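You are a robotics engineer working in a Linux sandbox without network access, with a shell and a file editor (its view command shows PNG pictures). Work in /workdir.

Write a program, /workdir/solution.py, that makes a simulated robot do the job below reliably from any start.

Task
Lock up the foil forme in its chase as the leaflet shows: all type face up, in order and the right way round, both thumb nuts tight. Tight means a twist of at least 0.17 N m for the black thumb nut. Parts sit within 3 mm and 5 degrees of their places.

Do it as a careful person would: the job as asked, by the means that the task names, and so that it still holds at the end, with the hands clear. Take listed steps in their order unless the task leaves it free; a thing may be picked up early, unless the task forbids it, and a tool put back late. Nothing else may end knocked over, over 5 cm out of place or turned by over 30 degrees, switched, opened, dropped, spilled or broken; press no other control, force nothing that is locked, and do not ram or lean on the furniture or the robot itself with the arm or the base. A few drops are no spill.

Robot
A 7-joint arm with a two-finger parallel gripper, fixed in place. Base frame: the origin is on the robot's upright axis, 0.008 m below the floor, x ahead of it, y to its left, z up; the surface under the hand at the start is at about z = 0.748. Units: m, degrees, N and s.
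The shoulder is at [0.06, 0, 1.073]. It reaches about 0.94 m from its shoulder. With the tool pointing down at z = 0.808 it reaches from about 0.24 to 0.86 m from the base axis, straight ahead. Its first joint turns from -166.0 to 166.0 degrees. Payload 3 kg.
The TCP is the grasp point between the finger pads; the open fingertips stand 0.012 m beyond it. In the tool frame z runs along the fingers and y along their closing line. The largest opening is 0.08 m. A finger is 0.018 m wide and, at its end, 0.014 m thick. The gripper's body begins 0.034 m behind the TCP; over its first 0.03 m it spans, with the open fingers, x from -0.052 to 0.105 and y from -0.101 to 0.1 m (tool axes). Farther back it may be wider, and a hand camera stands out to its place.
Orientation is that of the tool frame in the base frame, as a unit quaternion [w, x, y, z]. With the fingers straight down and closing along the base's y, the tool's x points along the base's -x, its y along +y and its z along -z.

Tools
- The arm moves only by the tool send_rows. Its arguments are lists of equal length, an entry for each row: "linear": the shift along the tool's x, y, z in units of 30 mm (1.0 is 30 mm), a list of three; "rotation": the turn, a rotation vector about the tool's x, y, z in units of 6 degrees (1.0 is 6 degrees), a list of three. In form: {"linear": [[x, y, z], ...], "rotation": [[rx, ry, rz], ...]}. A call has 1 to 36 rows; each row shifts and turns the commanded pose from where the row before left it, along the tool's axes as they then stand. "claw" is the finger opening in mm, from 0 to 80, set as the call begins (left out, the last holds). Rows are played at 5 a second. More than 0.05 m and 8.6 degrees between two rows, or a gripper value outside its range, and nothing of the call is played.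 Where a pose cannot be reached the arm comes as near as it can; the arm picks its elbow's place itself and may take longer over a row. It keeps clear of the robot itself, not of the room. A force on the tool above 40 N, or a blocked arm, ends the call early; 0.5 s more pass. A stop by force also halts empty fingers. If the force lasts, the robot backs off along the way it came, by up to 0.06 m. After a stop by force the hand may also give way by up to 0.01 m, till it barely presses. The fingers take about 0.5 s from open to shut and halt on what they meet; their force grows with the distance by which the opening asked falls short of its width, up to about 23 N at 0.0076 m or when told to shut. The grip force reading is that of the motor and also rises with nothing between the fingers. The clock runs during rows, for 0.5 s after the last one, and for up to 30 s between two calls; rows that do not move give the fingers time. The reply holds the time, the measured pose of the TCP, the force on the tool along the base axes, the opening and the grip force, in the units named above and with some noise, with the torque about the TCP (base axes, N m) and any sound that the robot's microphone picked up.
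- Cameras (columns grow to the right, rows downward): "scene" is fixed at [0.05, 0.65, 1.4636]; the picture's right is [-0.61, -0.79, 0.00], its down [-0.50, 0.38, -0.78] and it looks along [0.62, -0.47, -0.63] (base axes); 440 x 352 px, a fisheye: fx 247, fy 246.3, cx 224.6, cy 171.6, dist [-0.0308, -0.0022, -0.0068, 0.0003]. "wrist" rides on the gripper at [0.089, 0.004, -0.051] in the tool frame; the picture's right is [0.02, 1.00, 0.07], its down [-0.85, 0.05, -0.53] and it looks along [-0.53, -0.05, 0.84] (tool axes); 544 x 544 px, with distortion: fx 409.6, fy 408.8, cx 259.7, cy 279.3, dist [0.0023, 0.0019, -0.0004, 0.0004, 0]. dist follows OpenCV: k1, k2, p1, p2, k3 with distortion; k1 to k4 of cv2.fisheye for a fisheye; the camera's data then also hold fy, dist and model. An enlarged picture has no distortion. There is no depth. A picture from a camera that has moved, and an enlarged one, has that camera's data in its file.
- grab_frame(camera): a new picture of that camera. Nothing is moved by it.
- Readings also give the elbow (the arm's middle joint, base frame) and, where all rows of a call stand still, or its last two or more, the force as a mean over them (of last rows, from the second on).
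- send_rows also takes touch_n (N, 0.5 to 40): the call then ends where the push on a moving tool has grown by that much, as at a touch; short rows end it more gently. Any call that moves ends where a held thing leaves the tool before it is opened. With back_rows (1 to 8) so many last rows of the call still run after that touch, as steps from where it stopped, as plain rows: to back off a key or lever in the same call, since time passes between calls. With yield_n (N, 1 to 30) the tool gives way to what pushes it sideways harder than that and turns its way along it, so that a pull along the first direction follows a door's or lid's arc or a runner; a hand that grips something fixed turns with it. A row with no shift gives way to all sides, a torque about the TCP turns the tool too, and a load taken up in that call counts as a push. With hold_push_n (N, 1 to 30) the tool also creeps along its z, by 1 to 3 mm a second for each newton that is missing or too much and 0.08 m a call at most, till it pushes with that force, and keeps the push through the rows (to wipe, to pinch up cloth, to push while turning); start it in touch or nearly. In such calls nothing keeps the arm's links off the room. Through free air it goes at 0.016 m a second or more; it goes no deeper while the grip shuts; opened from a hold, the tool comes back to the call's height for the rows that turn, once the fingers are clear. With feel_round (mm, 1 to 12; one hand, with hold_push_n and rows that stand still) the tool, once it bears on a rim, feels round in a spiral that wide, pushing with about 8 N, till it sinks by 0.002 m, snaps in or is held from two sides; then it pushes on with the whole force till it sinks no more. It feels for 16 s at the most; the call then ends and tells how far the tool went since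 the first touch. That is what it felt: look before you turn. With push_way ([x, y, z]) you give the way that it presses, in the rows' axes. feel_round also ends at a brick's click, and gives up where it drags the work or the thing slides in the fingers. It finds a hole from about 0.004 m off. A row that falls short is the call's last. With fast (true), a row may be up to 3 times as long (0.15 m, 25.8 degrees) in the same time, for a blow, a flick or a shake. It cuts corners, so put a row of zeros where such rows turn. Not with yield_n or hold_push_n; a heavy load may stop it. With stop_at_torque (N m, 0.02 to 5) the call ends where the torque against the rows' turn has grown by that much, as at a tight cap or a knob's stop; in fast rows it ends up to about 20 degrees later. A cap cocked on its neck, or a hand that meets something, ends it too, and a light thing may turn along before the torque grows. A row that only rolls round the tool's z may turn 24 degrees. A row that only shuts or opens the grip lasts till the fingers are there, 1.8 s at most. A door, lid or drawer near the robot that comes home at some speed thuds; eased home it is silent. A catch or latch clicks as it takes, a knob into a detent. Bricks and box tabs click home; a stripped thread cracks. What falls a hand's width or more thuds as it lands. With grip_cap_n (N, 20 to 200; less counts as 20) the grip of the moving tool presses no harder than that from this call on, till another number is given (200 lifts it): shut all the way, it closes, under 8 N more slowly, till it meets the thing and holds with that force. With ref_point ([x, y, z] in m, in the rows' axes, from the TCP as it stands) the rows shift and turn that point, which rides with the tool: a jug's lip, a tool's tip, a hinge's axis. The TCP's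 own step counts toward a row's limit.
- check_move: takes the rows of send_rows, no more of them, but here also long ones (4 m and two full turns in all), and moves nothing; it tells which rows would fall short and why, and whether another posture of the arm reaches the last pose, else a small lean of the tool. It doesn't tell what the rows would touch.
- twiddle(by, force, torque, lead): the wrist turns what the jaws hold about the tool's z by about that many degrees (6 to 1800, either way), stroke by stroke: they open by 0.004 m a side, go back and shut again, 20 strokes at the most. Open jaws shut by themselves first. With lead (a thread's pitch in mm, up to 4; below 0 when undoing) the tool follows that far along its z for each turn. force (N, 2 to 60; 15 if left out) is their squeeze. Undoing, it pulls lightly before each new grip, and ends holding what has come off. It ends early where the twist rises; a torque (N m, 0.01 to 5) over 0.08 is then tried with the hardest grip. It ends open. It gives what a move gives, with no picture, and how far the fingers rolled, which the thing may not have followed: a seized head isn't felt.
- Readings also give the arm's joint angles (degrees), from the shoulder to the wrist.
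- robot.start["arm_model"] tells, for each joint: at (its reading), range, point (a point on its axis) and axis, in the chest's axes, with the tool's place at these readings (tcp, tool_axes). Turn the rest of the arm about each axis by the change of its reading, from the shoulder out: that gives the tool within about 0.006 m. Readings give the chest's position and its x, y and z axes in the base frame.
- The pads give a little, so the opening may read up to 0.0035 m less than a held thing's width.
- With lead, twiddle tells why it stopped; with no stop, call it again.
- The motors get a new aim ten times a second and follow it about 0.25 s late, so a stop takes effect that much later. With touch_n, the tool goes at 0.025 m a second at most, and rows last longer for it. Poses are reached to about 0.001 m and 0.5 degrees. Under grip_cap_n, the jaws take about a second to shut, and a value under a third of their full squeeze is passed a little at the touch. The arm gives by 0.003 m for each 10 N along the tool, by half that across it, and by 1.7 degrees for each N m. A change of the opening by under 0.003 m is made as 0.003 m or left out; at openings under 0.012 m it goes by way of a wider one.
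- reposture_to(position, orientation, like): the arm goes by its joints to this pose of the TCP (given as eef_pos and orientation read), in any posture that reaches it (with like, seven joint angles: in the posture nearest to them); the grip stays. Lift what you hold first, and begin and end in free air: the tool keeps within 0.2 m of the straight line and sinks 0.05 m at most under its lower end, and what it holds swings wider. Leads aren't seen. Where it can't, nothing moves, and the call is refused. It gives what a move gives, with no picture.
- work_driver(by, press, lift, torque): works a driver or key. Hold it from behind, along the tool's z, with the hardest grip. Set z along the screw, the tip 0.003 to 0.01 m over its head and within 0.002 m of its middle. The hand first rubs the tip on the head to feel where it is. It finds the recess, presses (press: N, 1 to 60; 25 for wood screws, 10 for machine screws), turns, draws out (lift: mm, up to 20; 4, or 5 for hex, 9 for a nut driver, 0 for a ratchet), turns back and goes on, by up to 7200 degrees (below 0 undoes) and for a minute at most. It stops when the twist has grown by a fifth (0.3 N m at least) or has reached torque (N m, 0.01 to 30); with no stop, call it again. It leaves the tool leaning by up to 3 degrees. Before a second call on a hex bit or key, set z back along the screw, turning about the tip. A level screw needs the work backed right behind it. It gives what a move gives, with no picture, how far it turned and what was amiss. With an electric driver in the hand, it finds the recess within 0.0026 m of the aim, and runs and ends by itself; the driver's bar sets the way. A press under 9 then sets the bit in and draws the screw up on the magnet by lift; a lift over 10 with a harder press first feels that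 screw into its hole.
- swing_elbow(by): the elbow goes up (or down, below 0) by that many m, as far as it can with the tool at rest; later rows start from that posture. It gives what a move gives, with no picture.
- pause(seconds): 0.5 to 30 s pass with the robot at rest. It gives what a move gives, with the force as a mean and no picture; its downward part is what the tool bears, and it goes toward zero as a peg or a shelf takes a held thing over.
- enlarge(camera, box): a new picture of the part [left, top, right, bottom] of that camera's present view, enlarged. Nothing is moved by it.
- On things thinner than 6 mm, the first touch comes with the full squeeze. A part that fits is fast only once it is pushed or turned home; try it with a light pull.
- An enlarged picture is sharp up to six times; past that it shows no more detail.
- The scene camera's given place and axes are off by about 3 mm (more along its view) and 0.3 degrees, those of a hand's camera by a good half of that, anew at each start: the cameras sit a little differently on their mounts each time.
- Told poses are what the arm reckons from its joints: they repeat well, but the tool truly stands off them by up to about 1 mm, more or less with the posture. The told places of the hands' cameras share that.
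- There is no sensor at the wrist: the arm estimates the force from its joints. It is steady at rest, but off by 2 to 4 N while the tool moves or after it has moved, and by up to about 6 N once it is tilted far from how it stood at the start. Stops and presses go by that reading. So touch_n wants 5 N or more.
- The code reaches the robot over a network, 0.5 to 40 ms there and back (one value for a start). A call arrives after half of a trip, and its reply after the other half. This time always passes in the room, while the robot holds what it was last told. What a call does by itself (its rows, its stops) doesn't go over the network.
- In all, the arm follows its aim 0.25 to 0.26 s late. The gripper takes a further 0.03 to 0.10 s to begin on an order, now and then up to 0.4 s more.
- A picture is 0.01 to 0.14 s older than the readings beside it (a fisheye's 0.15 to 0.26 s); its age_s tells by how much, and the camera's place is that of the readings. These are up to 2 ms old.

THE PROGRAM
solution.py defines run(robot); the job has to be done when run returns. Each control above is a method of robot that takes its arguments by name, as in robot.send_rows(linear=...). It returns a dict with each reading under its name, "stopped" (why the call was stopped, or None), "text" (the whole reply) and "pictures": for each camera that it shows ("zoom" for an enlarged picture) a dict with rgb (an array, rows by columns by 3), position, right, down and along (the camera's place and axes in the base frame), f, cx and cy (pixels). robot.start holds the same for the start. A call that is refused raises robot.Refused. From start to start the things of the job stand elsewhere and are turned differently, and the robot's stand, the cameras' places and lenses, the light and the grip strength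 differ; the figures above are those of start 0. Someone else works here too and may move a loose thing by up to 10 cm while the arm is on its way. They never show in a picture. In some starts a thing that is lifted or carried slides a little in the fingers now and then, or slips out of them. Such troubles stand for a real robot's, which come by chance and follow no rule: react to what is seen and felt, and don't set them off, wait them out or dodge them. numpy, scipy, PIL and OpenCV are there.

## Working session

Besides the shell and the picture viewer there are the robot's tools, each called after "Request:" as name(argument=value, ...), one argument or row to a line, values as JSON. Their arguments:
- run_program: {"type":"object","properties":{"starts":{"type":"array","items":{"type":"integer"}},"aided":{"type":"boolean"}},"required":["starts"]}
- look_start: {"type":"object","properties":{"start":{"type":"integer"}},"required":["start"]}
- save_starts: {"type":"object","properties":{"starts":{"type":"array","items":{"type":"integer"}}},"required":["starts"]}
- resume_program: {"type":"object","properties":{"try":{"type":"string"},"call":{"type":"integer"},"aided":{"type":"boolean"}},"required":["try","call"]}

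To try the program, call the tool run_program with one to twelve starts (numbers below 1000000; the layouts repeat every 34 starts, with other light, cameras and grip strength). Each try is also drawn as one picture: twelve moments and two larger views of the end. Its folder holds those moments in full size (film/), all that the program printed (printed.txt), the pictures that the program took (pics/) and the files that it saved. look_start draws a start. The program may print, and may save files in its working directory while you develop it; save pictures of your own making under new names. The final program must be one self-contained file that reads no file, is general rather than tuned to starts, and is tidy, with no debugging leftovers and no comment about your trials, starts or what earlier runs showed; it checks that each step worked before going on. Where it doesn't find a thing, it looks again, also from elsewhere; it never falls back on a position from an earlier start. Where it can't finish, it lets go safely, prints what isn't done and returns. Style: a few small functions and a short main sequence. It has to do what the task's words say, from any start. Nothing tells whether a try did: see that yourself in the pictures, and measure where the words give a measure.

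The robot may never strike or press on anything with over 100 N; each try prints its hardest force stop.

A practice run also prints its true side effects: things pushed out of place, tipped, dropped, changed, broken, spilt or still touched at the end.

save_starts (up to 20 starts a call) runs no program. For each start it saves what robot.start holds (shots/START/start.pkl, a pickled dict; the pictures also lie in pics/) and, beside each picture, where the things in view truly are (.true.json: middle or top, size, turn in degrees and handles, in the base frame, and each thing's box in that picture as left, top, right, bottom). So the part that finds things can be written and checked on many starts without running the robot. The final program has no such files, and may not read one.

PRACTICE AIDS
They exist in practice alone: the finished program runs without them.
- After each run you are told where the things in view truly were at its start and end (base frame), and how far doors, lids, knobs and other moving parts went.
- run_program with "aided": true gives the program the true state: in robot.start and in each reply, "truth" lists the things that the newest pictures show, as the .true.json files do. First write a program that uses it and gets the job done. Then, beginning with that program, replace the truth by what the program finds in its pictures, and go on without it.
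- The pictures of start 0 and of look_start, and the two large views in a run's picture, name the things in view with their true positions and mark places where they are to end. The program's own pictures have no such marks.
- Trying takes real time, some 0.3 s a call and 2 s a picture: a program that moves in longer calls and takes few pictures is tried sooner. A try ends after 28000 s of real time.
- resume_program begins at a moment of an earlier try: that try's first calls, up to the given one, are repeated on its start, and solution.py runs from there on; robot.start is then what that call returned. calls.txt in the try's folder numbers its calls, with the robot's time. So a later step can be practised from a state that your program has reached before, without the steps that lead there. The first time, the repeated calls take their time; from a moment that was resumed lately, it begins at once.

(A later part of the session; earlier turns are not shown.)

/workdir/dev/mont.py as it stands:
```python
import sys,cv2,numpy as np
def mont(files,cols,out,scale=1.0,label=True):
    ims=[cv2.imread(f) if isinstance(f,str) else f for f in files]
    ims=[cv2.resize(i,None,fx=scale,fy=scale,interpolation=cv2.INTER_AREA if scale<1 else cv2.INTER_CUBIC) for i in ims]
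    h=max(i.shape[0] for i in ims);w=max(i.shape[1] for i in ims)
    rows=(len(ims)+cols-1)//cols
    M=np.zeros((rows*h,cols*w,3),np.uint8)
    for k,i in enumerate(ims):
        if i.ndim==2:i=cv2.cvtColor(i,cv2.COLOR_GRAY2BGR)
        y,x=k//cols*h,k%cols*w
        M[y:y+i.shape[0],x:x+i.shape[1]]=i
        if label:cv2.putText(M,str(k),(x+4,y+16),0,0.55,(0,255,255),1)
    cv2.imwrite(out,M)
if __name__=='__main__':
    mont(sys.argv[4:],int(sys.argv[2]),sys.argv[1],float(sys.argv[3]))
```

```bash
cd /workdir && cat src/b2_find.py src/c_arm.py
```

```text
# ---------------------------------------------------------------- finding things

def top_view(view, middle, half, grain):
    """Redraws a picture as seen from above at the height of middle: points, colours, and what was in sight."""
    steps = np.arange(-half, half, grain)
    grid = middle + np.stack(np.meshgrid(steps, steps, [0.0]), -1)[:, :, 0]
    pixels = view.project(grid).astype(np.float32)
    soft = cv2.GaussianBlur(view.rgb, (0, 0), min(0.35 * grain / abs(view.pixel_size(middle)), 8.0))
    colours = cv2.remap(soft, pixels[..., 0], pixels[..., 1], cv2.INTER_LINEAR, borderMode=cv2.BORDER_REPLICATE)
    return grid, colours + 3.0, view.sees(grid)


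def tint(colours):
    """Hue and saturation of white-balanced colours."""
    red, green, blue = np.moveaxis(colours, -1, 0)
    warm, yellow = red - (green + blue) / 2, 0.866 * (green - blue)
    return heading((warm, yellow)), np.hypot(warm, yellow) / colours.mean(-1)


def telltale(kind, colours):
    """The picture in which a kind stands out: its own colour for bars, else the lightness."""
    if kind not in HUES:
        return np.log(colours[..., :2].mean(-1) + 0.15)
    hue, saturation = tint(colours)
    own, slack, vivid = HUES[kind]
    return np.clip(2 - np.abs(wrap(hue - own)) / slack, 0, 1) * np.clip(2 * saturation / vivid - 1, 0, 1)


@functools.cache
def stamps(kind, grain):
    """The look of a kind from above at each turn: the turns, the looks, where they count, and their side."""
    half = np.array(SIZES[kind][:2]) / 2
    radius = {"quoin": 11, "nut": 19}.get(kind, np.hypot(*half) + (8 if half[0] > 50 else 0))
    side = 2 * int(radius * MM / grain) + 1
    fine = grain / MM / 3
    x, y = (np.indices((3 * side, 3 * side))[::-1] - 3 * side // 2) * fine
    beyond = np.maximum(np.abs(x) - half[0], np.abs(y) - half[1])
    if kind == "quoin":
        look, mask = np.hypot(x, y) > 4, np.hypot(x, y) < radius
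    elif kind == "nut":
        look, mask = np.hypot(x, y) > half[0] + 1, np.hypot(x, y) < radius
    elif kind == "chase":
        look, mask = beyond > 1, (beyond < 9) & (beyond > -10)
    elif kind in HUES:
        look, mask = beyond < 2, beyond < 9
    else:
        loops = [np.int32((loop / MM / fine + 3 * side // 2) * 16) for loop in FACES[kind]]
        look, mask = cv2.fillPoly(np.zeros(x.shape, np.uint8), loops, 1, shift=4), beyond < -1.8
    turns = np.arange(0.0, 1 if kind in BORES else SYMMETRY[kind], 3 if half[0] > 50 else 6)
    layers = cv2.GaussianBlur(np.float32(np.dstack([look, mask])), (0, 0), 2.0)
    turned = np.array([cv2.warpAffine(layers, cv2.getRotationMatrix2D((3 * side // 2,) * 2, -angle, 1), x.shape)
                       [1::3, 1::3].reshape(-1, 2) for angle in turns])
    looks, masks = turned[..., 0].T, np.float32(turned[..., 1].T > 0.5)
    looks = (looks - (looks * masks).sum(0) / masks.sum(0)) * masks
    return turns, looks / np.linalg.norm(looks, axis=0), masks, side


def matches(kind, grid, image, where, grain, least):
    """The local best matches of a kind's look at the given spots, as (score, point, turn), best first."""
    turns, looks, masks, side = stamps(kind, grain)
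    windows = np.lib.stride_tricks.sliding_window_view(np.pad(np.float32(image), side // 2, "edge"), (side, side))
    score, angle = np.zeros(image.shape), np.zeros(image.shape)
    for rows, columns in np.array_split(np.array(np.nonzero(where)), 1 + where.sum() // 2000, axis=1):
        patches = windows[rows, columns].reshape(len(rows), side * side)
        spread = patches ** 2 @ masks - (patches @ masks) ** 2 / masks.sum(0) + 0.05 ** 2 * masks.sum(0)
        alike = patches @ looks / np.sqrt(spread)
        score[rows, columns], angle[rows, columns] = alike.max(1), turns[alike.argmax(1)]
    peaks = (score > least) & (score == ndimage.maximum_filter(score, 13))
    return sorted(zip(score[peaks], grid[peaks], angle[peaks]), key=lambda match: -match[0])[:6]


def edge_strength(views, thing, span=1.0 * MM):
    """How clearly the plain edges of a thing show where it is thought to be."""
    merits = []
    for view in views:
        points, _, _, offsets, slope, light = edge_profiles(view, thing, span)
        nearness = np.exp(-(offsets * view.pixel_size(thing.pos) / span) ** 2)
        merits.append(np.sqrt((slope / light * nearness).max(1))[points[:, 2] <= thing.size[2]])
    return np.concatenate(merits).mean()


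def settle(views, guess, others=()):
    """Fits a rough find; flowers and quoins first get the turn that their outline shows."""
    if guess.kind == "quoin":
        guess = max((guess.slid(0, 0, angle) for angle in range(0, 180, 5)),
                    key=lambda thing: edge_strength(views, thing, 1.5 * MM))
    thing = fit(views, guess, (2, 1, 0.6) if guess.kind in TYPE else (4, 2.5, 1.2, 0.6), others)
    if thing.kind == "flower":
        thing = max((thing, thing.slid(0, 0, 90)), key=lambda thing: edge_strength(views, thing, 0.6 * MM))
        thing = fit(views, thing, (0.6,), others)
    return thing


def looks_right(view, thing, white):
    """Whether the top of a fitted thing has the colour of its kind."""
    x, y = np.meshgrid(np.linspace(-0.33, 0.33, 12), np.linspace(-0.33, 0.33, 12))
    top = view.sample(view.project(thing.world(np.dstack([x, y, np.ones_like(x)]) * thing.size))) + 3.0
    around = view.sample(view.project(thing.corners(0.012))[None]) + 3.0
    hue, saturation = tint(top.mean((0, 1)) / white)
    if thing.kind in BORES:
        return saturation < 0.3 and (np.median(top) < 0.6 * np.median(around)) == (thing.kind == "nut")
    own, slack, _ = HUES.get(thing.kind, HUES["rule"])
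    striped = top[..., 0].mean(1).std() > 0.085 * top[..., 0].mean()
    return abs(wrap(hue - own)) < 1.3 * slack and striped == {"rule": True, "reglet": False}.get(thing.kind, striped)


def same_spot(a, b):
    return any(np.all(np.abs(one.local(two.top)[:2]) < one.size[:2] / 2 + 4 * MM) for one, two in ((a, b), (b, a)))


def best_of(things):
    """Of things that claim one spot, keeps the best."""
    kept = []
    for thing in sorted(things, key=lambda thing: -thing.score):
        if not any(same_spot(thing, other) for other in kept):
            kept.append(thing)
    return kept


def detect(view, kinds, middle, half, white):
    """The things of these kinds that stand upright around middle, on a surface at its height."""
    layer = functools.cache(lambda z, grain: top_view(view, middle + z * UP, half, grain))
    rough = []
    for kind in kinds:
        height = SIZES[kind][2] * MM
        z, grain = ((height + RELIEF, 1.25 * MM) if kind in TYPE else (height, 1.25 * MM) if kind == "quoin" else
                    (height / 2, 4 * MM if kind == "chase" else 2.5 * MM))
        grid, colours, seen = layer(z, grain)
        image = telltale(kind, colours / white)
        if kind in HUES:
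            where = cv2.blur(image, (3, 3)) > 0.4
        elif kind in TYPE:
            busy = cv2.blur(np.abs(image - cv2.blur(image, (5, 5))), (11, 11)) > 0.045
            where = busy & (cv2.blur(telltale("rule", colours / white), (15, 15)) > 0.3)
        elif kind == "chase":
            where = seen
        else:
            where = cv2.blur(image, (3, 3)) < cv2.blur(image, (17, 17)) - 0.15
        for score, point, angle in matches(kind, grid, image, where & seen, grain, 0.55):
            rough.append(Thing(kind, point - z * UP, turn("z", angle), score))
    found = []
    for guess in best_of([t for t in rough if t.kind in TYPE]) + [t for t in rough if t.kind not in TYPE]:
        if view.sees(guess.corners()).mean() > 0.7:
            thing = settle([view], guess)
            if thing.score > 0.4 and (thing.kind == "chase" or looks_right(view, thing, white)):
                found.append(replace(thing, score=(thing.score + 2 * guess.score) / 3))
    return best_of(found)


# ---------------------------------------------------------------- the arm

def finger_blocks(pos, rot, gap):
    return [Thing("finger", pos + rot @ [0.0, side * (gap / 2 + 0.014), -0.046], rot) for side in (-1, 1)]


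class Arm:
    """Straight moves, reach and pictures from the hand camera."""

    def __init__(self, robot):
        self.robot = robot
        self.state = robot.pause(seconds=0.5)
        self.shoulder = np.array(self.state["chest position"]) + [0.06, 0.0, 0.0]
        self.camera_error = np.zeros(6)
        self.lens = robot.grab_frame(camera="wrist")["pictures"]["wrist"]
        view = View(self.lens, self.camera_error)
        self.mount = self.rot.T @ (view.eye - self.pos), self.rot.T @ view.axes

    @property
    def pos(self):
        return np.array(self.state["eef_pos"])

    @property
    def rot(self):
        return Rotation.from_quat(np.roll(self.state["orientation"], -1)).as_matrix()

    @property
    def gap(self):
        return self.state["gripper_width"]

    def wrist(self, pos, rot):
        """The last joint's angle and the shoulder-to-wrist distance that a tool pose needs."""
        x, y, z = (self.shoulder - pos) @ rot
        roll = wrap(45.0 - heading((x, y))) - 45.0
        return roll, np.hypot(np.hypot(x, y) - 0.088, z + 0.207)

    def reaches(self, pos, rot, spare=8.0):
        roll, stretch = self.wrist(pos, rot)
        return -209.0 + spare < roll < 119.0 - spare and stretch < 0.716

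    def play(self, poses, **options):
        """Plays the poses as rows. True if a touch or a force stopped them."""
        linear, rotation = [], []
        for (p0, r0), (p1, r1) in zip([(self.pos, self.rot)] + poses, poses):
            linear.append(((p1 - p0) @ r0 / 0.03).tolist())
            rotation.append((Rotation.from_matrix(r0.T @ r1).as_rotvec(degrees=True) / 6).tolist())
        for k in range(0, len(poses), 36):
            self.state = self.robot.send_rows(linear=linear[k:k + 36], rotation=rotation[k:k + 36], **options)
            if self.state["stopped"]:
                return True
        return False

    def move(self, pos, rot=None, step=0.03, **options):
        """Goes straight to a pose and settles there. True if it was stopped on the way."""
        p0, r0 = self.pos, self.rot
        rot = r0 if rot is None else rot
        lean = Rotation.align_vectors([rot[:, 2]], [r0[:, 2]])[0]
        spin = heading(((lean.as_matrix() @ r0).T @ rot)[:, 0])
        spin += 360.0 * round((self.wrist(pos, rot)[0] - self.wrist(p0, r0)[0] - spin) / 360.0)
        length = np.linalg.norm(pos - p0)
        angle = np.hypot(spin, np.degrees(lean.magnitude()))
        # The arm lands best from a short last row, but skips rows of about a millimetre.
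        last = 1.0 / max(length / 0.0026, angle / 1.5, 1.0)
        rows = int(np.ceil(max(length / step, angle / 8.0) * (1.0 - last)))
        shares = list(np.linspace(0.0, 1.0 - last, rows + 1)[1:]) + [1.0] * 3
        return self.play([(p0 + (pos - p0) * s, (lean ** s).as_matrix() @ r0 @ turn("z", spin * s))
                          for s in shares], **options)

    def swing(self, pos, rot):
        """Goes through free air to a pose, and takes the elbow-up posture there."""
        like = [heading(pos - self.shoulder), 15.0, 0.0, 110.0, 0.0, 60.0, self.wrist(pos, rot)[0]]
        try:
            self.state = self.robot.reposture_to(
                position=pos.tolist(), orientation=np.roll(Rotation.from_matrix(rot).as_quat(), 1).tolist(),
                like=[float(angle) for angle in like])
        except self.robot.Refused:
            self.move(pos, rot)
        self.state = self.robot.pause(seconds=0.5)

    def claw(self, gap):
        self.play([(self.pos, self.rot)] * 4, claw=float(np.clip(gap / MM, 0.0, 80.0)))

    def camera_pose(self, eye, yaw, pitch):
        """The tool pose that puts the camera at eye, looking pitch from straight down toward yaw."""
        own_pitch = np.degrees(np.arctan2(-self.mount[1][0, 2], self.mount[1][2, 2]))
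        rot = tool_down(yaw, pitch - own_pitch)
        return eye - rot @ self.mount[0], rot

    def look(self, points=None):
        """A picture from the hand; with points, an enlarged one of the region around them."""
        fingers = finger_blocks(self.pos, self.rot, self.gap)
        if points is None:
            return View(self.robot.grab_frame(camera="wrist")["pictures"]["wrist"], self.camera_error, fingers)
        axes = self.rot @ self.mount[1]
        now = dict(self.lens, position=self.pos + self.rot @ self.mount[0],
                   right=axes[:, 0], down=axes[:, 1], along=axes[:, 2])
        size = len(self.lens["rgb"])
        pixels = np.clip(View(now, self.camera_error).project(points), 0, size)
        half = np.clip(np.ptp(pixels, axis=0).max() / 2, size / 12, size / 2)
        middle = np.clip((pixels.min(0) + pixels.max(0)) / 2, half, size - half)
        box = [int(round(edge)) for edge in (*(middle - half), *(middle + half))]
        return View(self.robot.enlarge(camera="wrist", box=box)["pictures"]["zoom"], self.camera_error, fingers)
```

```bash
cd /workdir && cat dev/lib.py dev/cal.py dev/collect.py dev/det.py dev/det2.py
```

```text
import glob,pickle,sys,time,os
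sys.path.insert(0,'/workdir/dev')
from mont import mont
for _f in sorted(glob.glob('/workdir/src/*.py')): exec(compile(open(_f).read(),_f,'exec'))
np.set_printoptions(precision=2,suppress=True,linewidth=170)
STARTS=[0,1,2,3,4,5,6,7,8,9,10,11,13]
def load(s): return pickle.load(open(glob.glob(f'/workdir/runs/00[78]_start{s}/log.pkl')[0],'rb'))
def kind(n): return [k for k in ('chase','reglet','green','red','rule','quoin','nut','peace','level','enter','exit','flower','seven','two','nought','') if k in n][0]
def tthing(t): return Thing(kind(t['name']),np.array(t['centre'][:2]+[t['foot_top_z'][0]]),turn('z',t['yaw']))
def mk(l,err=np.zeros(6)): return View(l['pic'],err,finger_blocks(l['pos'],l['rot'],l['gap']))
def draw(v,things,sc=1,col=(0,255,0)):
    im=cv2.resize(v.picture['rgb'][...,::-1].copy(),None,fx=sc,fy=sc,interpolation=cv2.INTER_CUBIC)
    for t in things:
        p=t.world(outline(t,v.eye)[0]);p=p[v.sees(p)]
        for u in (v.project(p)+.5)*sc-.5: cv2.circle(im,tuple(int(x) for x in np.round(u*16)),12,col,-1,cv2.LINE_AA,4)
    return im
exec(open('/workdir/dev/lib.py').read())
out={}
for s in STARTS:
    T,L=load(s);tr=tthing(T[0]);V=[mk(l) for l in L if l['tag'] in('calib','chase')]
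    touch=[l for l in L if l['tag']=='touch'][0]
    ch=tr;err=np.zeros(6);ex=np.zeros(4)
    for span in(5,2.5,1.2,1):
        M=[edge_marks(v,ch,span*MM) for v in V]
        class W:
            def __init__(s,t,e):s.t=t;s.e=e
            def world(s,p):
                p=p.copy();top=p[:,2]>.012;fl=(p[:,2]>.003)&~top;inner=(abs(p[:,0])<.1001)&(abs(p[:,1])<.0881)
                p[top,2]+=s.e[0]*MM;p[fl,2]+=s.e[1]*MM;p[inner,:2]+=np.sign(p[inner,:2])*s.e[2]*MM;p[~inner,:2]+=np.sign(p[~inner,:2])*s.e[3]*MM
                return s.t.world(p)
        def f(x):
            c=W(ch.slid(*x[6:10]),x[10:]);r=[]
            for v,(m,w) in zip(V,M): v.correct(x[:6]*MM);r.append(m(c)*w)
            return np.concatenate(r+[x[:6]*.1,np.repeat(x[10:12],50),np.repeat((c.t.pos[2]+.020-touch['pos'][2])/MM*.5,50)])
        R=least_squares(f,np.r_[err/MM,np.zeros(4),ex],loss='cauchy',f_scale=max(.4,span/3));f(R.x)
        err=R.x[:6]*MM;ch=ch.slid(*R.x[6:10]);ex=R.x[10:]
    print(s,len(V),'err',err/MM,'d',(ch.pos-tr.pos)/MM,'%.2f'%wrap(ch.yaw-tr.yaw),'ex',ex,'med %.2f'%np.median(abs(R.fun)),'touch-cam %.1f touch-true %.1f'%((touch['pos'][2]-ch.pos[2])/MM,(touch['pos'][2]-tr.pos[2])/MM))
    out[s]=(err,ch.pos,ch.rot)
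pickle.dump(out,open('dev/cal.pkl','wb'))
import json
def run(robot):
    T=robot.start['truth'];log=[]
    arm=Arm(robot)
    n=[1]
    def look(tag,pts=None):
        v=arm.look(pts);log.append(dict(tag=tag,pic=v.picture,pos=arm.pos,rot=arm.rot,gap=arm.gap,q=arm.state['joint angles']))
    ch=[t for t in T if 'chase' in t['name']][0];c=np.array(ch['centre']);tz=ch['foot_top_z'][0];c[2]=tz
    az=heading(c-arm.shoulder);S=arm.shoulder*[1,1,0]
    arm.move(arm.pos*[1,1,0]+1.12*UP)
    for r,h,pitch,azs in((.42,.44,15,range(-60,61,20)),(.62,.42,18,range(60,-61,-20))):
        for a in azs:
            arm.swing(*arm.camera_pose(S+r*level(az+a)+(tz+h)*UP,az+a,pitch));look('survey')
    for yaw,pitch,d in((0,5,.30),(-80,25,.29),(0,40,.3),(80,25,.29),(170,15,.30)):
        eye=c-level(az+yaw)*d*np.sin(np.radians(pitch))+UP*d*np.cos(np.radians(pitch))
        p,R=arm.camera_pose(eye,az+yaw,pitch+4)
        if arm.reaches(p,R):
            arm.swing(p,R);look('calib')
    arm.swing(c+.25*UP,tool_down(az));look('chase');arm.move(c+.12*UP);look('chase');arm.claw(0)
    arm.move(c+.032*UP);arm.move(c+.010*UP,step=.001,touch_n=6)
    log.append(dict(tag='touch',pos=arm.pos,rot=arm.rot,stopped=arm.state['stopped']))
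    arm.move(c+.12*UP);arm.claw(.08)
    for t in sorted(T[1:],key=lambda t:heading(np.array(t['centre'])-S)):
        p=np.array(t['centre']);a=heading(p-S)
        R=tool_down(a+np.clip(wrap(t['yaw']-a,90),-30,30))
        if arm.reaches(p+.12*UP,R):
            arm.move(p+.12*UP,R);h=t['size'][0]/2+.02
            look('near '+t['name'],p+np.array([[h,h,0],[-h,h,0],[h,-h,0],[-h,-h,0]])@R.T)
    import pickle;pickle.dump((T,log),open('log.pkl','wb'))
import os;os.environ['OPENBLAS_NUM_THREADS']='1'
exec(open('/workdir/dev/lib.py').read())
cal=pickle.load(open('dev/cal.pkl','rb'))
def whiteof(L,ch,err):
    p=np.vstack([np.linspace(a,b,12) for a,b in zip(ch.corners(.02)[[0,2,6,4]],ch.corners(.02)[[2,6,4,0]])])
    return np.median(np.vstack([(v:=mk(l,err)).sample(v.project(p[v.sees(p,[ch])])[None])[0] for l in L if l['tag']=='calib']),0)
def one(s):
    T,L=load(s);err,cp,cr=cal[s];ch=Thing('chase',cp,cr);white=whiteof(L,ch,err);out=[];t0=time.time()
    for l in L:
        if l['tag']!='survey':continue
        v=mk(l,err);a=v.axes[:,2];mid=v.eye+a*(cp[2]-v.eye[2])/a[2]+.08*unit(a*[1,1,0])
        out.append([(t.kind,t.pos,t.rot,t.score) for t in detect(v,[k for k in SIZES if k!='finger'],mid,.4,white)])
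    print(s,time.time()-t0);return s,(white,out)
if __name__=='__main__':
    import multiprocessing as mp
    S=[int(a) for a in sys.argv[1:]] or STARTS
    with mp.Pool(2) as P: pickle.dump(dict(P.map(one,S,1)),open('dev/det.pkl','wb'))
exec(open('/workdir/dev/lib.py').read())
D=pickle.load(open('dev/det.pkl','rb'))
for s,(w,out) in D.items():
    T,L=load(s);TT=[tthing(t) for t in T];A=[Thing(*t) for o in out for t in o];line=[];fp=[]
    for b in best_of(A):
        same=[a for a in A if same_spot(a,b)];ok=[a for a in same if a.kind==b.kind and np.linalg.norm(a.pos-b.pos)<.004]
        t=[t for t in TT if same_spot(t,b)];d=f'{b.kind}:{b.score:.2f}:{len(ok)}/{len(same)}'
        if t:
            TT.remove(t[0]);e=np.linalg.norm(t[0].pos-b.pos)/MM;y=wrap(t[0].yaw-b.yaw,SYMMETRY[b.kind])
            if t[0].kind!=b.kind or e>2.5 or abs(y)>2.5 or len(ok)<2 or b.score<.8: line.append(d+f'({t[0].kind} {e:.1f} {y:.0f})')
        else: fp.append(d)
    print(s,'weak',line,'MISS',[t.kind for t in TT],'\n    other',' '.join(fp))
```

```bash
cd /workdir && ls start0/pics pics v | head -80; ls runs/007_start0 runs/007_start0/pics | head -30; cat dev/mont.py; (python3 dev/det.py > /tmp/det.out 2>&1; python3 dev/det2.py >> /tmp/det.out 2>&1) &
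```

```text
pics:

start0/pics:
000_scene.json
000_scene.png
000_wrist.json
000_wrist.png

v:
m.png
m2.png
runs/007_start0:
calls.txt
film
film.png
log.pkl
pics
printed.txt
solution.py

runs/007_start0/pics:
000_scene.json
000_scene.png
000_wrist.json
000_wrist.png
002_wrist.json
002_wrist.png
007_wrist.json
007_wrist.png
010_wrist.json
010_wrist.png
013_wrist.json
013_wrist.png
017_wrist.json
017_wrist.png
020_wrist.json
020_wrist.png
024_wrist.json
024_wrist.png
027_wrist.json
027_wrist.png
import sys,cv2,numpy as np
def mont(files,cols,out,scale=1.0,label=True):
    ims=[cv2.imread(f) if isinstance(f,str) else f for f in files]
    ims=[cv2.resize(i,None,fx=scale,fy=scale,interpolation=cv2.INTER_AREA if scale<1 else cv2.INTER_CUBIC) for i in ims]
    h=max(i.shape[0] for i in ims);w=max(i.shape[1] for i in ims)
    rows=(len(ims)+cols-1)//cols
    M=np.zeros((rows*h,cols*w,3),np.uint8)
    for k,i in enumerate(ims):
        if i.ndim==2:i=cv2.cvtColor(i,cv2.COLOR_GRAY2BGR)
        y,x=k//cols*h,k%cols*w
        M[y:y+i.shape[0],x:x+i.shape[1]]=i
        if label:cv2.putText(M,str(k),(x+4,y+16),0,0.55,(0,255,255),1)
    cv2.imwrite(out,M)
if __name__=='__main__':
    mont(sys.argv[4:],int(sys.argv[2]),sys.argv[1],float(sys.argv[3]))
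```

View /workdir/start0/pics/000_scene.png

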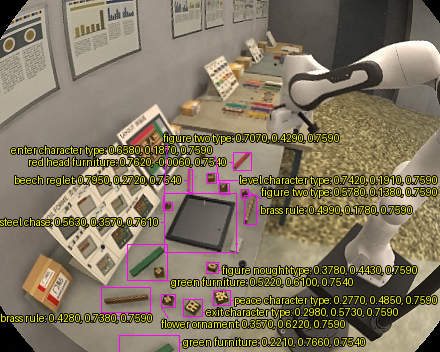

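View /workdir/runs/007_start0/film.png

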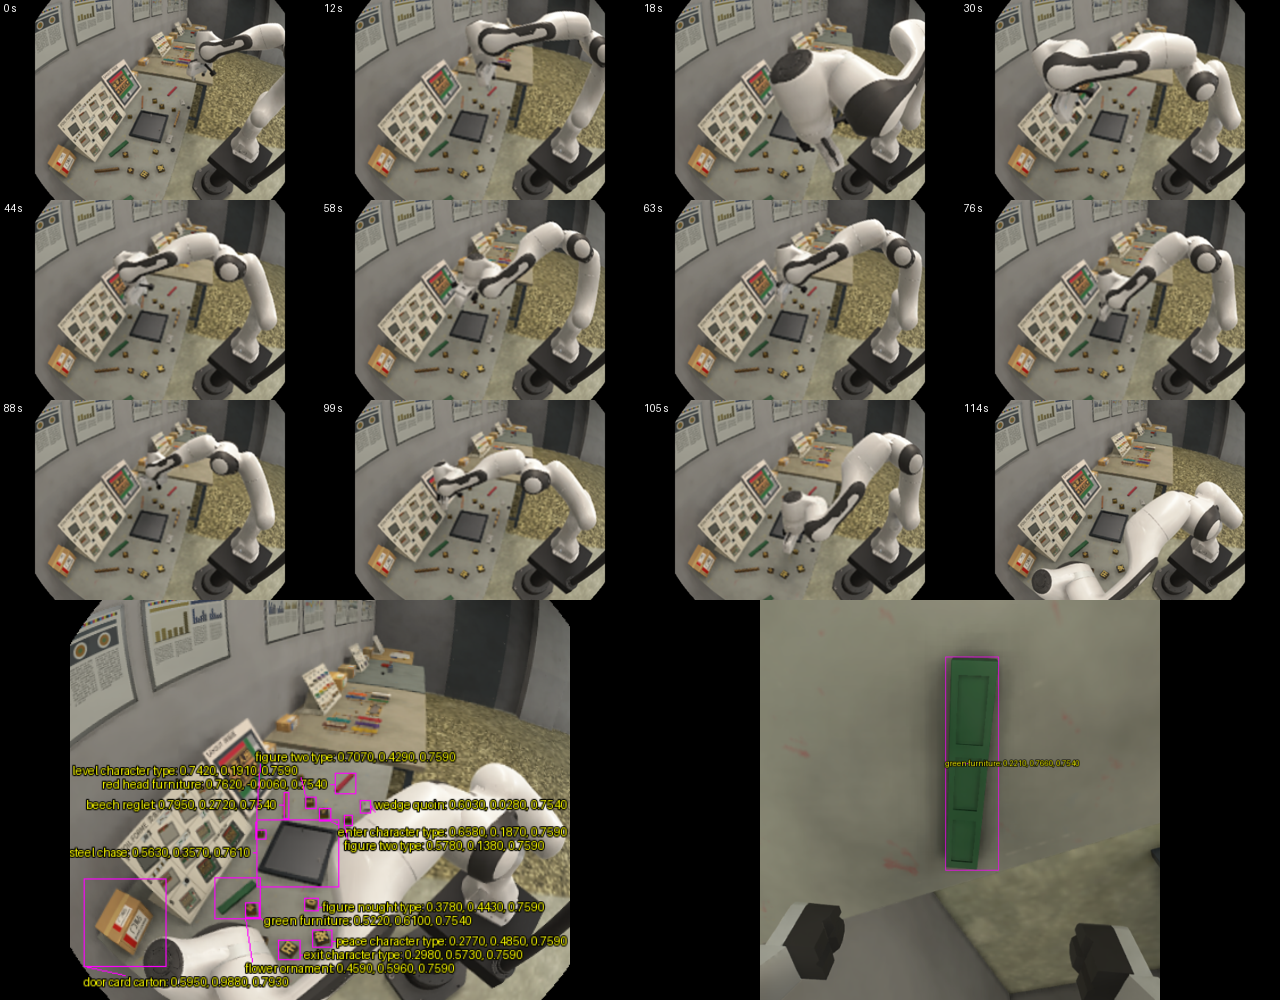

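```bash
cd /workdir && ls runs/002_start0/pics/*.png runs/003_start0/pics/*.png | xargs -n1 basename | tr '\n' ' '; python3 dev/mont.py v/m.png 6 0.4 runs/002_start0/pics/*.png runs/003_start0/pics/*.png
```

```text
000_scene.png 000_wrist.png 001_zoom.png 002_zoom.png 003_zoom.png 004_zoom.png 005_zoom.png 006_zoom.png 007_zoom.png 008_zoom.png 000_scene.png 000_wrist.png 001_wrist.png 003_wrist.png 004_zoom.png 005_zoom.png 007_wrist.png 008_zoom.png 009_zoom.png 012_wrist.png 013_zoom.png 015_wrist.png 016_zoom.png 019_wrist.png 
```

View /workdir/v/m.png

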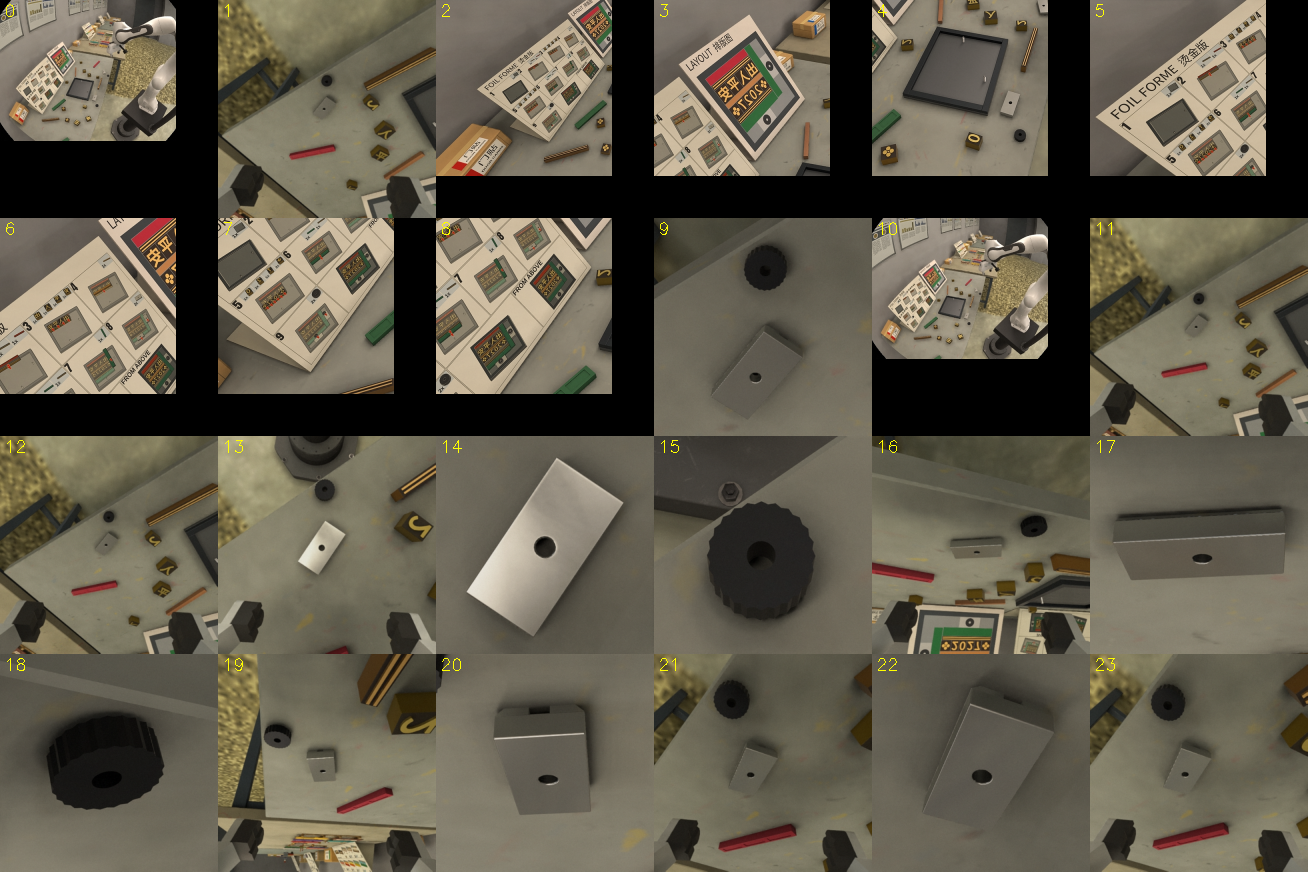

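```bash
cd /workdir && python3 dev/mont.py v/m.png 6 0.4 runs/004_start0/pics/*.png runs/005_start0/pics/*.png; ls runs/004_start0/pics/*.png runs/005_start0/pics/*.png | xargs -n1 basename | tr '\n' ' '; sleep 240; cat /tmp/det.out
```

```text
000_scene.png 000_wrist.png 001_wrist.png 003_wrist.png 004_zoom.png 007_wrist.png 008_zoom.png 010_wrist.png 011_zoom.png 012_zoom.png 013_zoom.png 014_zoom.png 015_zoom.png 016_zoom.png 017_zoom.png 018_zoom.png 019_zoom.png 020_zoom.png 021_zoom.png 022_zoom.png 024_wrist.png 025_zoom.png 000_scene.png 000_wrist.png 001_wrist.png 1 34.79753637313843
3 34.41922426223755
5 29.961883068084717
7 31.04306697845459
9 30.410138845443726
11 27.76947259902954
0 30.89367651939392
2 30.557945728302002
4 28.25989556312561
6 29.577675819396973
8 31.694336652755737
10 30.88896369934082
13 32.5791380405426
0 weak [] MISS [] 
    other flower:0.94:5/5 nut:0.94:4/4 nut:0.93:3/3 quoin:0.89:6/6 quoin:0.88:4/4 nut:0.72:1/1 nut:0.71:1/1 seven:0.69:1/1 quoin:0.68:1/1 nut:0.67:1/1 quoin:0.65:1/1 quoin:0.64:1/1 nut:0.64:1/1 quoin:0.63:1/1 quoin:0.63:1/1 seven:0.62:1/1 nut:0.62:1/1 nut:0.62:1/1 nut:0.61:1/1 seven:0.61:1/1 two:0.61:1/1 quoin:0.59:1/1 quoin:0.59:1/1 nut:0.59:1/1 flower:0.58:1/1 quoin:0.55:1/1 flower:0.54:1/1 nut:0.52:1/1
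1 weak [] MISS [] 
    other nut:0.95:4/4 two:0.94:4/5 nut:0.93:5/5 quoin:0.90:4/4 quoin:0.87:6/6 nut:0.77:1/1 nut:0.73:1/1 quoin:0.73:1/2 rule:0.72:1/2 seven:0.72:1/2 reglet:0.71:1/1 reglet:0.71:1/1 seven:0.71:1/3 nut:0.71:1/1 seven:0.69:1/1 nut:0.69:1/2 quoin:0.68:1/1 seven:0.67:1/1 seven:0.67:1/1 quoin:0.67:1/1 green:0.67:1/1 nut:0.66:1/1 nut:0.65:1/1 quoin:0.65:1/1 quoin:0.65:1/1 flower:0.64:1/1 quoin:0.64:1/1 quoin:0.64:1/1 nut:0.63:1/1 nut:0.63:1/1 quoin:0.63:1/1 nut:0.63:1/2 flower:0.63:1/1 nut:0.62:1/1 two:0.62:1/3 seven:0.62:1/1 seven:0.62:1/1 quoin:0.61:1/1 quoin:0.61:1/1 quoin:0.60:1/1 seven:0.60:1/1 nut:0.60:1/1 quoin:0.60:1/1 nut:0.60:1/1 nut:0.60:1/1 quoin:0.60:1/1 quoin:0.59:1/1 nut:0.59:1/1 seven:0.58:1/1 nut:0.58:1/1 nut:0.58:1/1 quoin:0.58:1/1 seven:0.58:1/1 seven:0.57:1/1 seven:0.57:1/1 two:0.57:1/1 quoin:0.57:1/1 nut:0.56:1/2 seven:0.56:1/1 level:0.55:1/1 flower:0.54:1/1 red:0.53:1/1 rule:0.52:1/1 reglet:0.51:1/1
2 weak ['green:0.95:1/1(green 0.9 0)'] MISS [] 
    other flower:0.96:3/3 nut:0.95:4/4 quoin:0.93:3/3 nut:0.93:3/3 quoin:0.92:3/3 green:0.75:1/1 seven:0.74:1/3 seven:0.73:1/3 rule:0.72:1/1 seven:0.70:1/1 seven:0.69:1/2 nut:0.69:1/1 quoin:0.69:1/1 nut:0.68:1/1 seven:0.68:1/1 quoin:0.66:1/1 quoin:0.66:1/1 nut:0.65:1/1 seven:0.65:1/1 quoin:0.65:1/1 nut:0.64:1/1 seven:0.64:1/1 flower:0.64:1/1 seven:0.63:1/1 green:0.62:1/1 quoin:0.62:1/1 quoin:0.61:1/1 two:0.61:1/3 flower:0.60:1/1 nut:0.60:1/1 seven:0.59:1/1 rule:0.59:1/1 nut:0.59:1/1 nut:0.58:1/1 two:0.58:1/2 nut:0.58:1/1 two:0.58:1/1 green:0.57:1/1 enter:0.57:1/1 seven:0.57:1/1 nut:0.57:1/1 quoin:0.57:1/1 two:0.56:1/1 seven:0.55:1/1 reglet:0.55:1/1 nut:0.55:1/1 level:0.54:1/1 red:0.54:1/1 exit:0.53:1/1 nut:0.53:1/1 quoin:0.52:1/1 nut:0.52:1/1 nut:0.51:1/1
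3 weak ['two:0.93:7/7(two 2.6 -0)'] MISS [] 
    other nut:0.95:4/4 quoin:0.95:4/4 flower:0.95:5/5 quoin:0.94:4/4 nut:0.91:3/3 nut:0.77:1/1 seven:0.74:1/2 nut:0.73:1/1 seven:0.71:1/1 seven:0.71:1/3 seven:0.71:1/3 nut:0.71:1/1 nut:0.70:1/1 seven:0.70:1/1 rule:0.68:1/2 nut:0.68:1/1 nut:0.68:1/1 quoin:0.68:1/2 seven:0.66:1/2 quoin:0.66:1/3 quoin:0.66:1/1 quoin:0.65:1/1 seven:0.64:1/1 nut:0.64:1/1 red:0.63:1/1 quoin:0.63:1/1 nut:0.63:1/1 quoin:0.63:1/1 nut:0.63:1/1 quoin:0.62:1/1 seven:0.62:1/1 quoin:0.62:1/1 quoin:0.62:1/1 quoin:0.62:1/1 two:0.62:1/1 two:0.61:1/3 nut:0.61:1/1 nut:0.61:1/1 reglet:0.61:1/1 enter:0.60:1/1 nut:0.60:1/1 nut:0.60:1/1 nut:0.60:1/1 quoin:0.60:1/1 quoin:0.59:1/1 quoin:0.59:1/1 nut:0.59:1/1 quoin:0.59:1/1 two:0.59:1/3 seven:0.58:1/1 reglet:0.58:1/1 nut:0.57:1/1 enter:0.57:1/1 two:0.57:1/1 green:0.57:1/1 two:0.57:1/1 nut:0.56:1/1 reglet:0.56:1/1 reglet:0.56:1/1 flower:0.55:1/1 nut:0.55:1/1 red:0.54:1/1 red:0.54:1/1 red:0.54:1/1 red:0.54:1/1 level:0.53:1/1 reglet:0.53:1/1
4 weak ['enter:0.94:1/1(enter 1.4 -1)', 'reglet:0.88:1/1(reglet 1.2 0)', 'rule:0.79:2/3(rule 1.3 0)', 'rule:0.77:3/3(rule 1.0 0)'] MISS ['green'] 
    other flower:0.96:3/3 nut:0.95:3/3 nut:0.94:5/5 quoin:0.90:3/3 quoin:0.84:3/3 red:0.77:1/1 rule:0.73:1/1 seven:0.72:1/1 seven:0.71:1/1 seven:0.71:1/1 seven:0.70:1/1 quoin:0.66:1/1 seven:0.66:1/1 reglet:0.65:1/1 quoin:0.65:1/2 nut:0.64:1/1 rule:0.63:1/1 reglet:0.63:1/1 quoin:0.63:1/1 quoin:0.63:1/1 two:0.63:1/1 seven:0.62:1/1 nut:0.61:1/2 nut:0.61:1/1 nut:0.61:1/1 seven:0.61:1/1 nut:0.61:1/1 quoin:0.61:1/1 nut:0.60:1/1 quoin:0.60:1/1 green:0.60:1/1 nut:0.59:1/1 nut:0.59:1/1 nut:0.58:1/1 nut:0.58:1/1 nut:0.57:1/1 nut:0.57:1/1 nut:0.57:1/1 nut:0.57:1/1 nut:0.57:1/1 nut:0.57:1/1 nut:0.57:1/1 nut:0.56:1/1 two:0.56:1/1 nut:0.56:1/1 nut:0.56:1/2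 nut:0.55:1/1 nut:0.53:1/1 nut:0.53:1/1 rule:0.53:1/1 nut:0.51:1/1
5 weak [] MISS [] 
    other flower:0.96:3/3 nut:0.94:4/4 nut:0.94:4/4 quoin:0.86:5/5 quoin:0.81:4/4 rule:0.76:1/1 seven:0.76:1/1 reglet:0.73:1/1 seven:0.72:1/1 seven:0.71:1/1 nut:0.71:1/1 reglet:0.70:1/1 seven:0.69:1/1 nut:0.69:1/1 quoin:0.69:1/2 quoin:0.68:1/1 nut:0.67:1/1 nut:0.65:1/1 nut:0.65:1/1 nut:0.64:2/3 quoin:0.64:1/1 nut:0.63:1/2 two:0.63:1/1 nut:0.63:1/1 green:0.63:1/1 quoin:0.62:1/1 quoin:0.62:1/1 nut:0.62:1/1 quoin:0.62:1/1 quoin:0.62:1/1 quoin:0.62:1/1 nut:0.61:1/1 nut:0.61:1/1 quoin:0.61:1/1 quoin:0.61:1/1 nut:0.60:1/1 two:0.60:1/1 nut:0.60:1/1 nut:0.58:1/1 nut:0.58:1/1 nut:0.58:1/1 seven:0.58:1/1 green:0.57:1/1 enter:0.57:1/1 quoin:0.56:1/1 nut:0.56:1/1 seven:0.54:1/1 level:0.54:1/1 nut:0.54:1/1 seven:0.53:1/1 level:0.53:1/1 seven:0.52:1/1
6 weak [] MISS [] 
    other nut:0.95:4/4 flower:0.95:3/3 quoin:0.93:4/4 nut:0.93:3/3 quoin:0.91:3/3 nut:0.76:1/1 quoin:0.71:1/1 seven:0.71:1/1 seven:0.71:1/2 nut:0.68:1/1 nut:0.65:1/1 nut:0.65:1/2 quoin:0.65:1/1 nut:0.64:1/2 quoin:0.64:1/1 quoin:0.64:1/1 quoin:0.64:1/1 quoin:0.64:1/1 seven:0.64:1/1 quoin:0.63:1/1 quoin:0.62:1/1 seven:0.62:1/1 quoin:0.62:1/1 quoin:0.62:1/1 quoin:0.61:1/1 green:0.61:1/1 flower:0.60:1/1 quoin:0.60:1/1 nut:0.60:1/1 nut:0.60:1/1 quoin:0.60:1/1 nut:0.59:1/1 nut:0.58:1/1 seven:0.58:1/1 quoin:0.57:1/1 seven:0.56:1/1 nut:0.56:1/1 reglet:0.56:1/1 green:0.56:1/2 seven:0.55:1/1 nut:0.55:1/1 nought:0.54:1/1 nut:0.54:1/1 flower:0.54:1/1 nut:0.52:1/1 quoin:0.51:1/1
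7 weak [] MISS [] 
    other nut:0.95:4/4 seven:0.94:6/6 nut:0.93:3/3 quoin:0.92:4/4 quoin:0.83:3/3 quoin:0.75:1/1 seven:0.75:1/1 rule:0.72:1/3 nut:0.72:1/1 seven:0.72:1/2 seven:0.71:1/3 quoin:0.67:1/1 nut:0.67:1/1 seven:0.64:1/1 nut:0.62:1/1 quoin:0.62:1/1 two:0.60:1/1 quoin:0.60:1/1 quoin:0.60:1/1 quoin:0.60:1/1 quoin:0.59:1/1 nut:0.59:1/1 nut:0.59:1/1 quoin:0.59:1/1 two:0.59:1/2 nut:0.59:1/1 red:0.59:1/1 quoin:0.59:1/1 two:0.58:1/1 quoin:0.58:1/1 quoin:0.58:1/1 green:0.57:1/1 nut:0.57:1/2 nut:0.56:1/1 reglet:0.56:1/1 quoin:0.56:1/1 nut:0.56:1/1 quoin:0.55:1/1 level:0.55:1/2 seven:0.55:1/1 nut:0.54:1/1 red:0.53:1/1 red:0.53:1/1 nut:0.51:1/1 rule:0.51:1/1
8 weak [] MISS [] 
    other flower:0.95:3/3 nut:0.95:4/4 quoin:0.95:5/5 nut:0.94:4/4 quoin:0.89:4/4 nut:0.77:1/1 nut:0.76:1/1 nut:0.74:1/1 seven:0.72:1/1 seven:0.72:1/1 reglet:0.72:1/1 nut:0.70:1/1 seven:0.70:1/1 quoin:0.70:1/1 seven:0.69:1/1 nut:0.68:1/1 nut:0.68:1/1 quoin:0.67:1/2 reglet:0.67:1/1 quoin:0.67:1/1 quoin:0.65:1/1 quoin:0.65:1/1 nut:0.65:1/1 quoin:0.64:1/1 reglet:0.63:1/1 two:0.62:1/1 green:0.62:1/1 green:0.62:1/1 quoin:0.62:1/1 quoin:0.62:1/1 nut:0.61:1/1 nut:0.61:1/1 nut:0.61:1/1 quoin:0.61:1/1 nut:0.60:1/1 nut:0.59:1/1 quoin:0.59:1/1 seven:0.58:1/1 reglet:0.58:1/1 green:0.58:1/1 seven:0.58:1/1 quoin:0.58:1/1 quoin:0.57:1/1 enter:0.57:1/1 two:0.57:1/1 nut:0.56:1/1 reglet:0.55:1/1 nut:0.55:1/1 nut:0.55:1/1 rule:0.55:1/1 reglet:0.54:1/1 reglet:0.54:1/1 reglet:0.53:1/1 level:0.53:1/1 nut:0.52:1/1 seven:0.51:1/1 red:0.51:1/1
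9 weak [] MISS [] 
    other flower:0.96:2/2 nut:0.95:3/3 nut:0.94:4/4 quoin:0.90:2/2 quoin:0.89:4/4 rule:0.79:1/1 quoin:0.72:1/3 seven:0.72:1/1 seven:0.72:1/1 nut:0.71:1/1 nut:0.70:1/1 seven:0.69:1/1 green:0.69:1/3 seven:0.66:1/1 quoin:0.66:1/2 seven:0.66:1/1 quoin:0.65:1/1 nut:0.65:1/1 nut:0.65:1/1 quoin:0.63:1/1 reglet:0.63:1/1 quoin:0.63:1/1 quoin:0.63:1/2 green:0.62:1/1 quoin:0.62:1/1 reglet:0.62:1/1 quoin:0.62:1/1 nut:0.62:1/1 quoin:0.62:1/1 nut:0.62:1/1 flower:0.61:1/1 nut:0.61:1/1 quoin:0.61:1/1 two:0.61:1/1 quoin:0.60:1/1 enter:0.60:1/1 nut:0.60:1/1 reglet:0.60:1/1 quoin:0.59:1/1 seven:0.59:1/1 seven:0.59:1/1 nut:0.58:1/1 quoin:0.58:1/2 nut:0.58:1/1 two:0.58:1/1 quoin:0.57:1/1 quoin:0.57:1/1 flower:0.56:1/1 reglet:0.56:1/1 quoin:0.56:1/1 nut:0.55:1/1 red:0.52:1/1 quoin:0.51:1/1
10 weak [] MISS [] 
    other quoin:0.96:4/4 flower:0.95:3/3 nut:0.94:3/3 nut:0.93:3/3 quoin:0.92:3/3 seven:0.73:1/3 seven:0.72:1/2 rule:0.71:1/3 nut:0.69:1/1 seven:0.69:1/1 quoin:0.69:1/1 nut:0.68:1/1 nut:0.67:1/1 nut:0.67:1/2 nut:0.67:1/2 seven:0.66:1/1 nut:0.64:1/2 quoin:0.64:1/1 two:0.63:1/1 quoin:0.62:1/1 quoin:0.62:1/1 nut:0.62:1/1 nut:0.62:1/1 quoin:0.60:1/1 quoin:0.60:1/1 green:0.60:1/1 quoin:0.59:1/1 seven:0.59:1/2 two:0.59:1/1 quoin:0.58:1/1 nut:0.57:1/1 seven:0.57:1/1 enter:0.57:1/1 quoin:0.57:1/1 nut:0.57:1/1 nut:0.57:1/1 nut:0.56:1/1 nut:0.56:1/1 quoin:0.56:1/1 seven:0.55:1/1 nut:0.55:1/1 red:0.53:1/1 seven:0.53:1/1 seven:0.53:1/1 quoin:0.52:1/1
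11 weak ['rule:0.78:3/3(rule 0.4 0)'] MISS [] 
    other flower:0.95:5/5 nut:0.95:6/6 nut:0.95:4/4 quoin:0.88:4/4 quoin:0.80:3/3 nut:0.77:1/1 nut:0.73:1/1 nut:0.72:1/1 quoin:0.71:1/1 seven:0.70:1/2 seven:0.70:1/1 rule:0.68:1/1 nut:0.67:1/1 nut:0.66:1/1 seven:0.65:1/1 quoin:0.64:1/1 seven:0.64:1/1 nut:0.63:1/1 quoin:0.62:1/1 quoin:0.62:1/1 quoin:0.62:1/1 quoin:0.62:1/1 quoin:0.62:1/1 nut:0.61:1/1 quoin:0.61:1/1 quoin:0.61:1/1 quoin:0.61:1/2 nut:0.60:1/1 nut:0.60:1/1 quoin:0.60:1/1 quoin:0.60:1/1 quoin:0.60:1/1 nut:0.59:1/1 seven:0.58:1/1 nut:0.57:1/1 nut:0.57:1/1 seven:0.57:1/1 nut:0.57:1/1 nut:0.55:1/1 two:0.55:1/1 nut:0.55:1/1 nut:0.51:1/1
13 weak [] MISS [] 
    other nut:0.95:4/4 nut:0.94:5/5 flower:0.93:6/6 quoin:0.89:6/6 quoin:0.86:3/3 nut:0.78:1/1 nut:0.71:1/1 seven:0.70:1/3 seven:0.69:1/1 seven:0.68:1/1 seven:0.68:1/1 quoin:0.67:1/1 quoin:0.65:1/1 nut:0.64:1/1 nut:0.64:1/1 nut:0.64:1/1 nut:0.63:1/1 green:0.63:1/1 quoin:0.62:1/1 nut:0.61:1/1 two:0.61:1/1 quoin:0.60:1/1 quoin:0.60:1/1 red:0.60:1/1 nut:0.60:1/1 nut:0.60:1/1 enter:0.57:1/1 seven:0.57:1/2 nut:0.57:1/1 red:0.57:1/1 nut:0.57:1/1 two:0.56:1/1 two:0.56:1/1 seven:0.56:1/4 reglet:0.56:1/1 nut:0.56:1/1 reglet:0.55:1/1 nut:0.55:1/1 level:0.55:1/1 nut:0.53:1/1 level:0.52:1/1
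```

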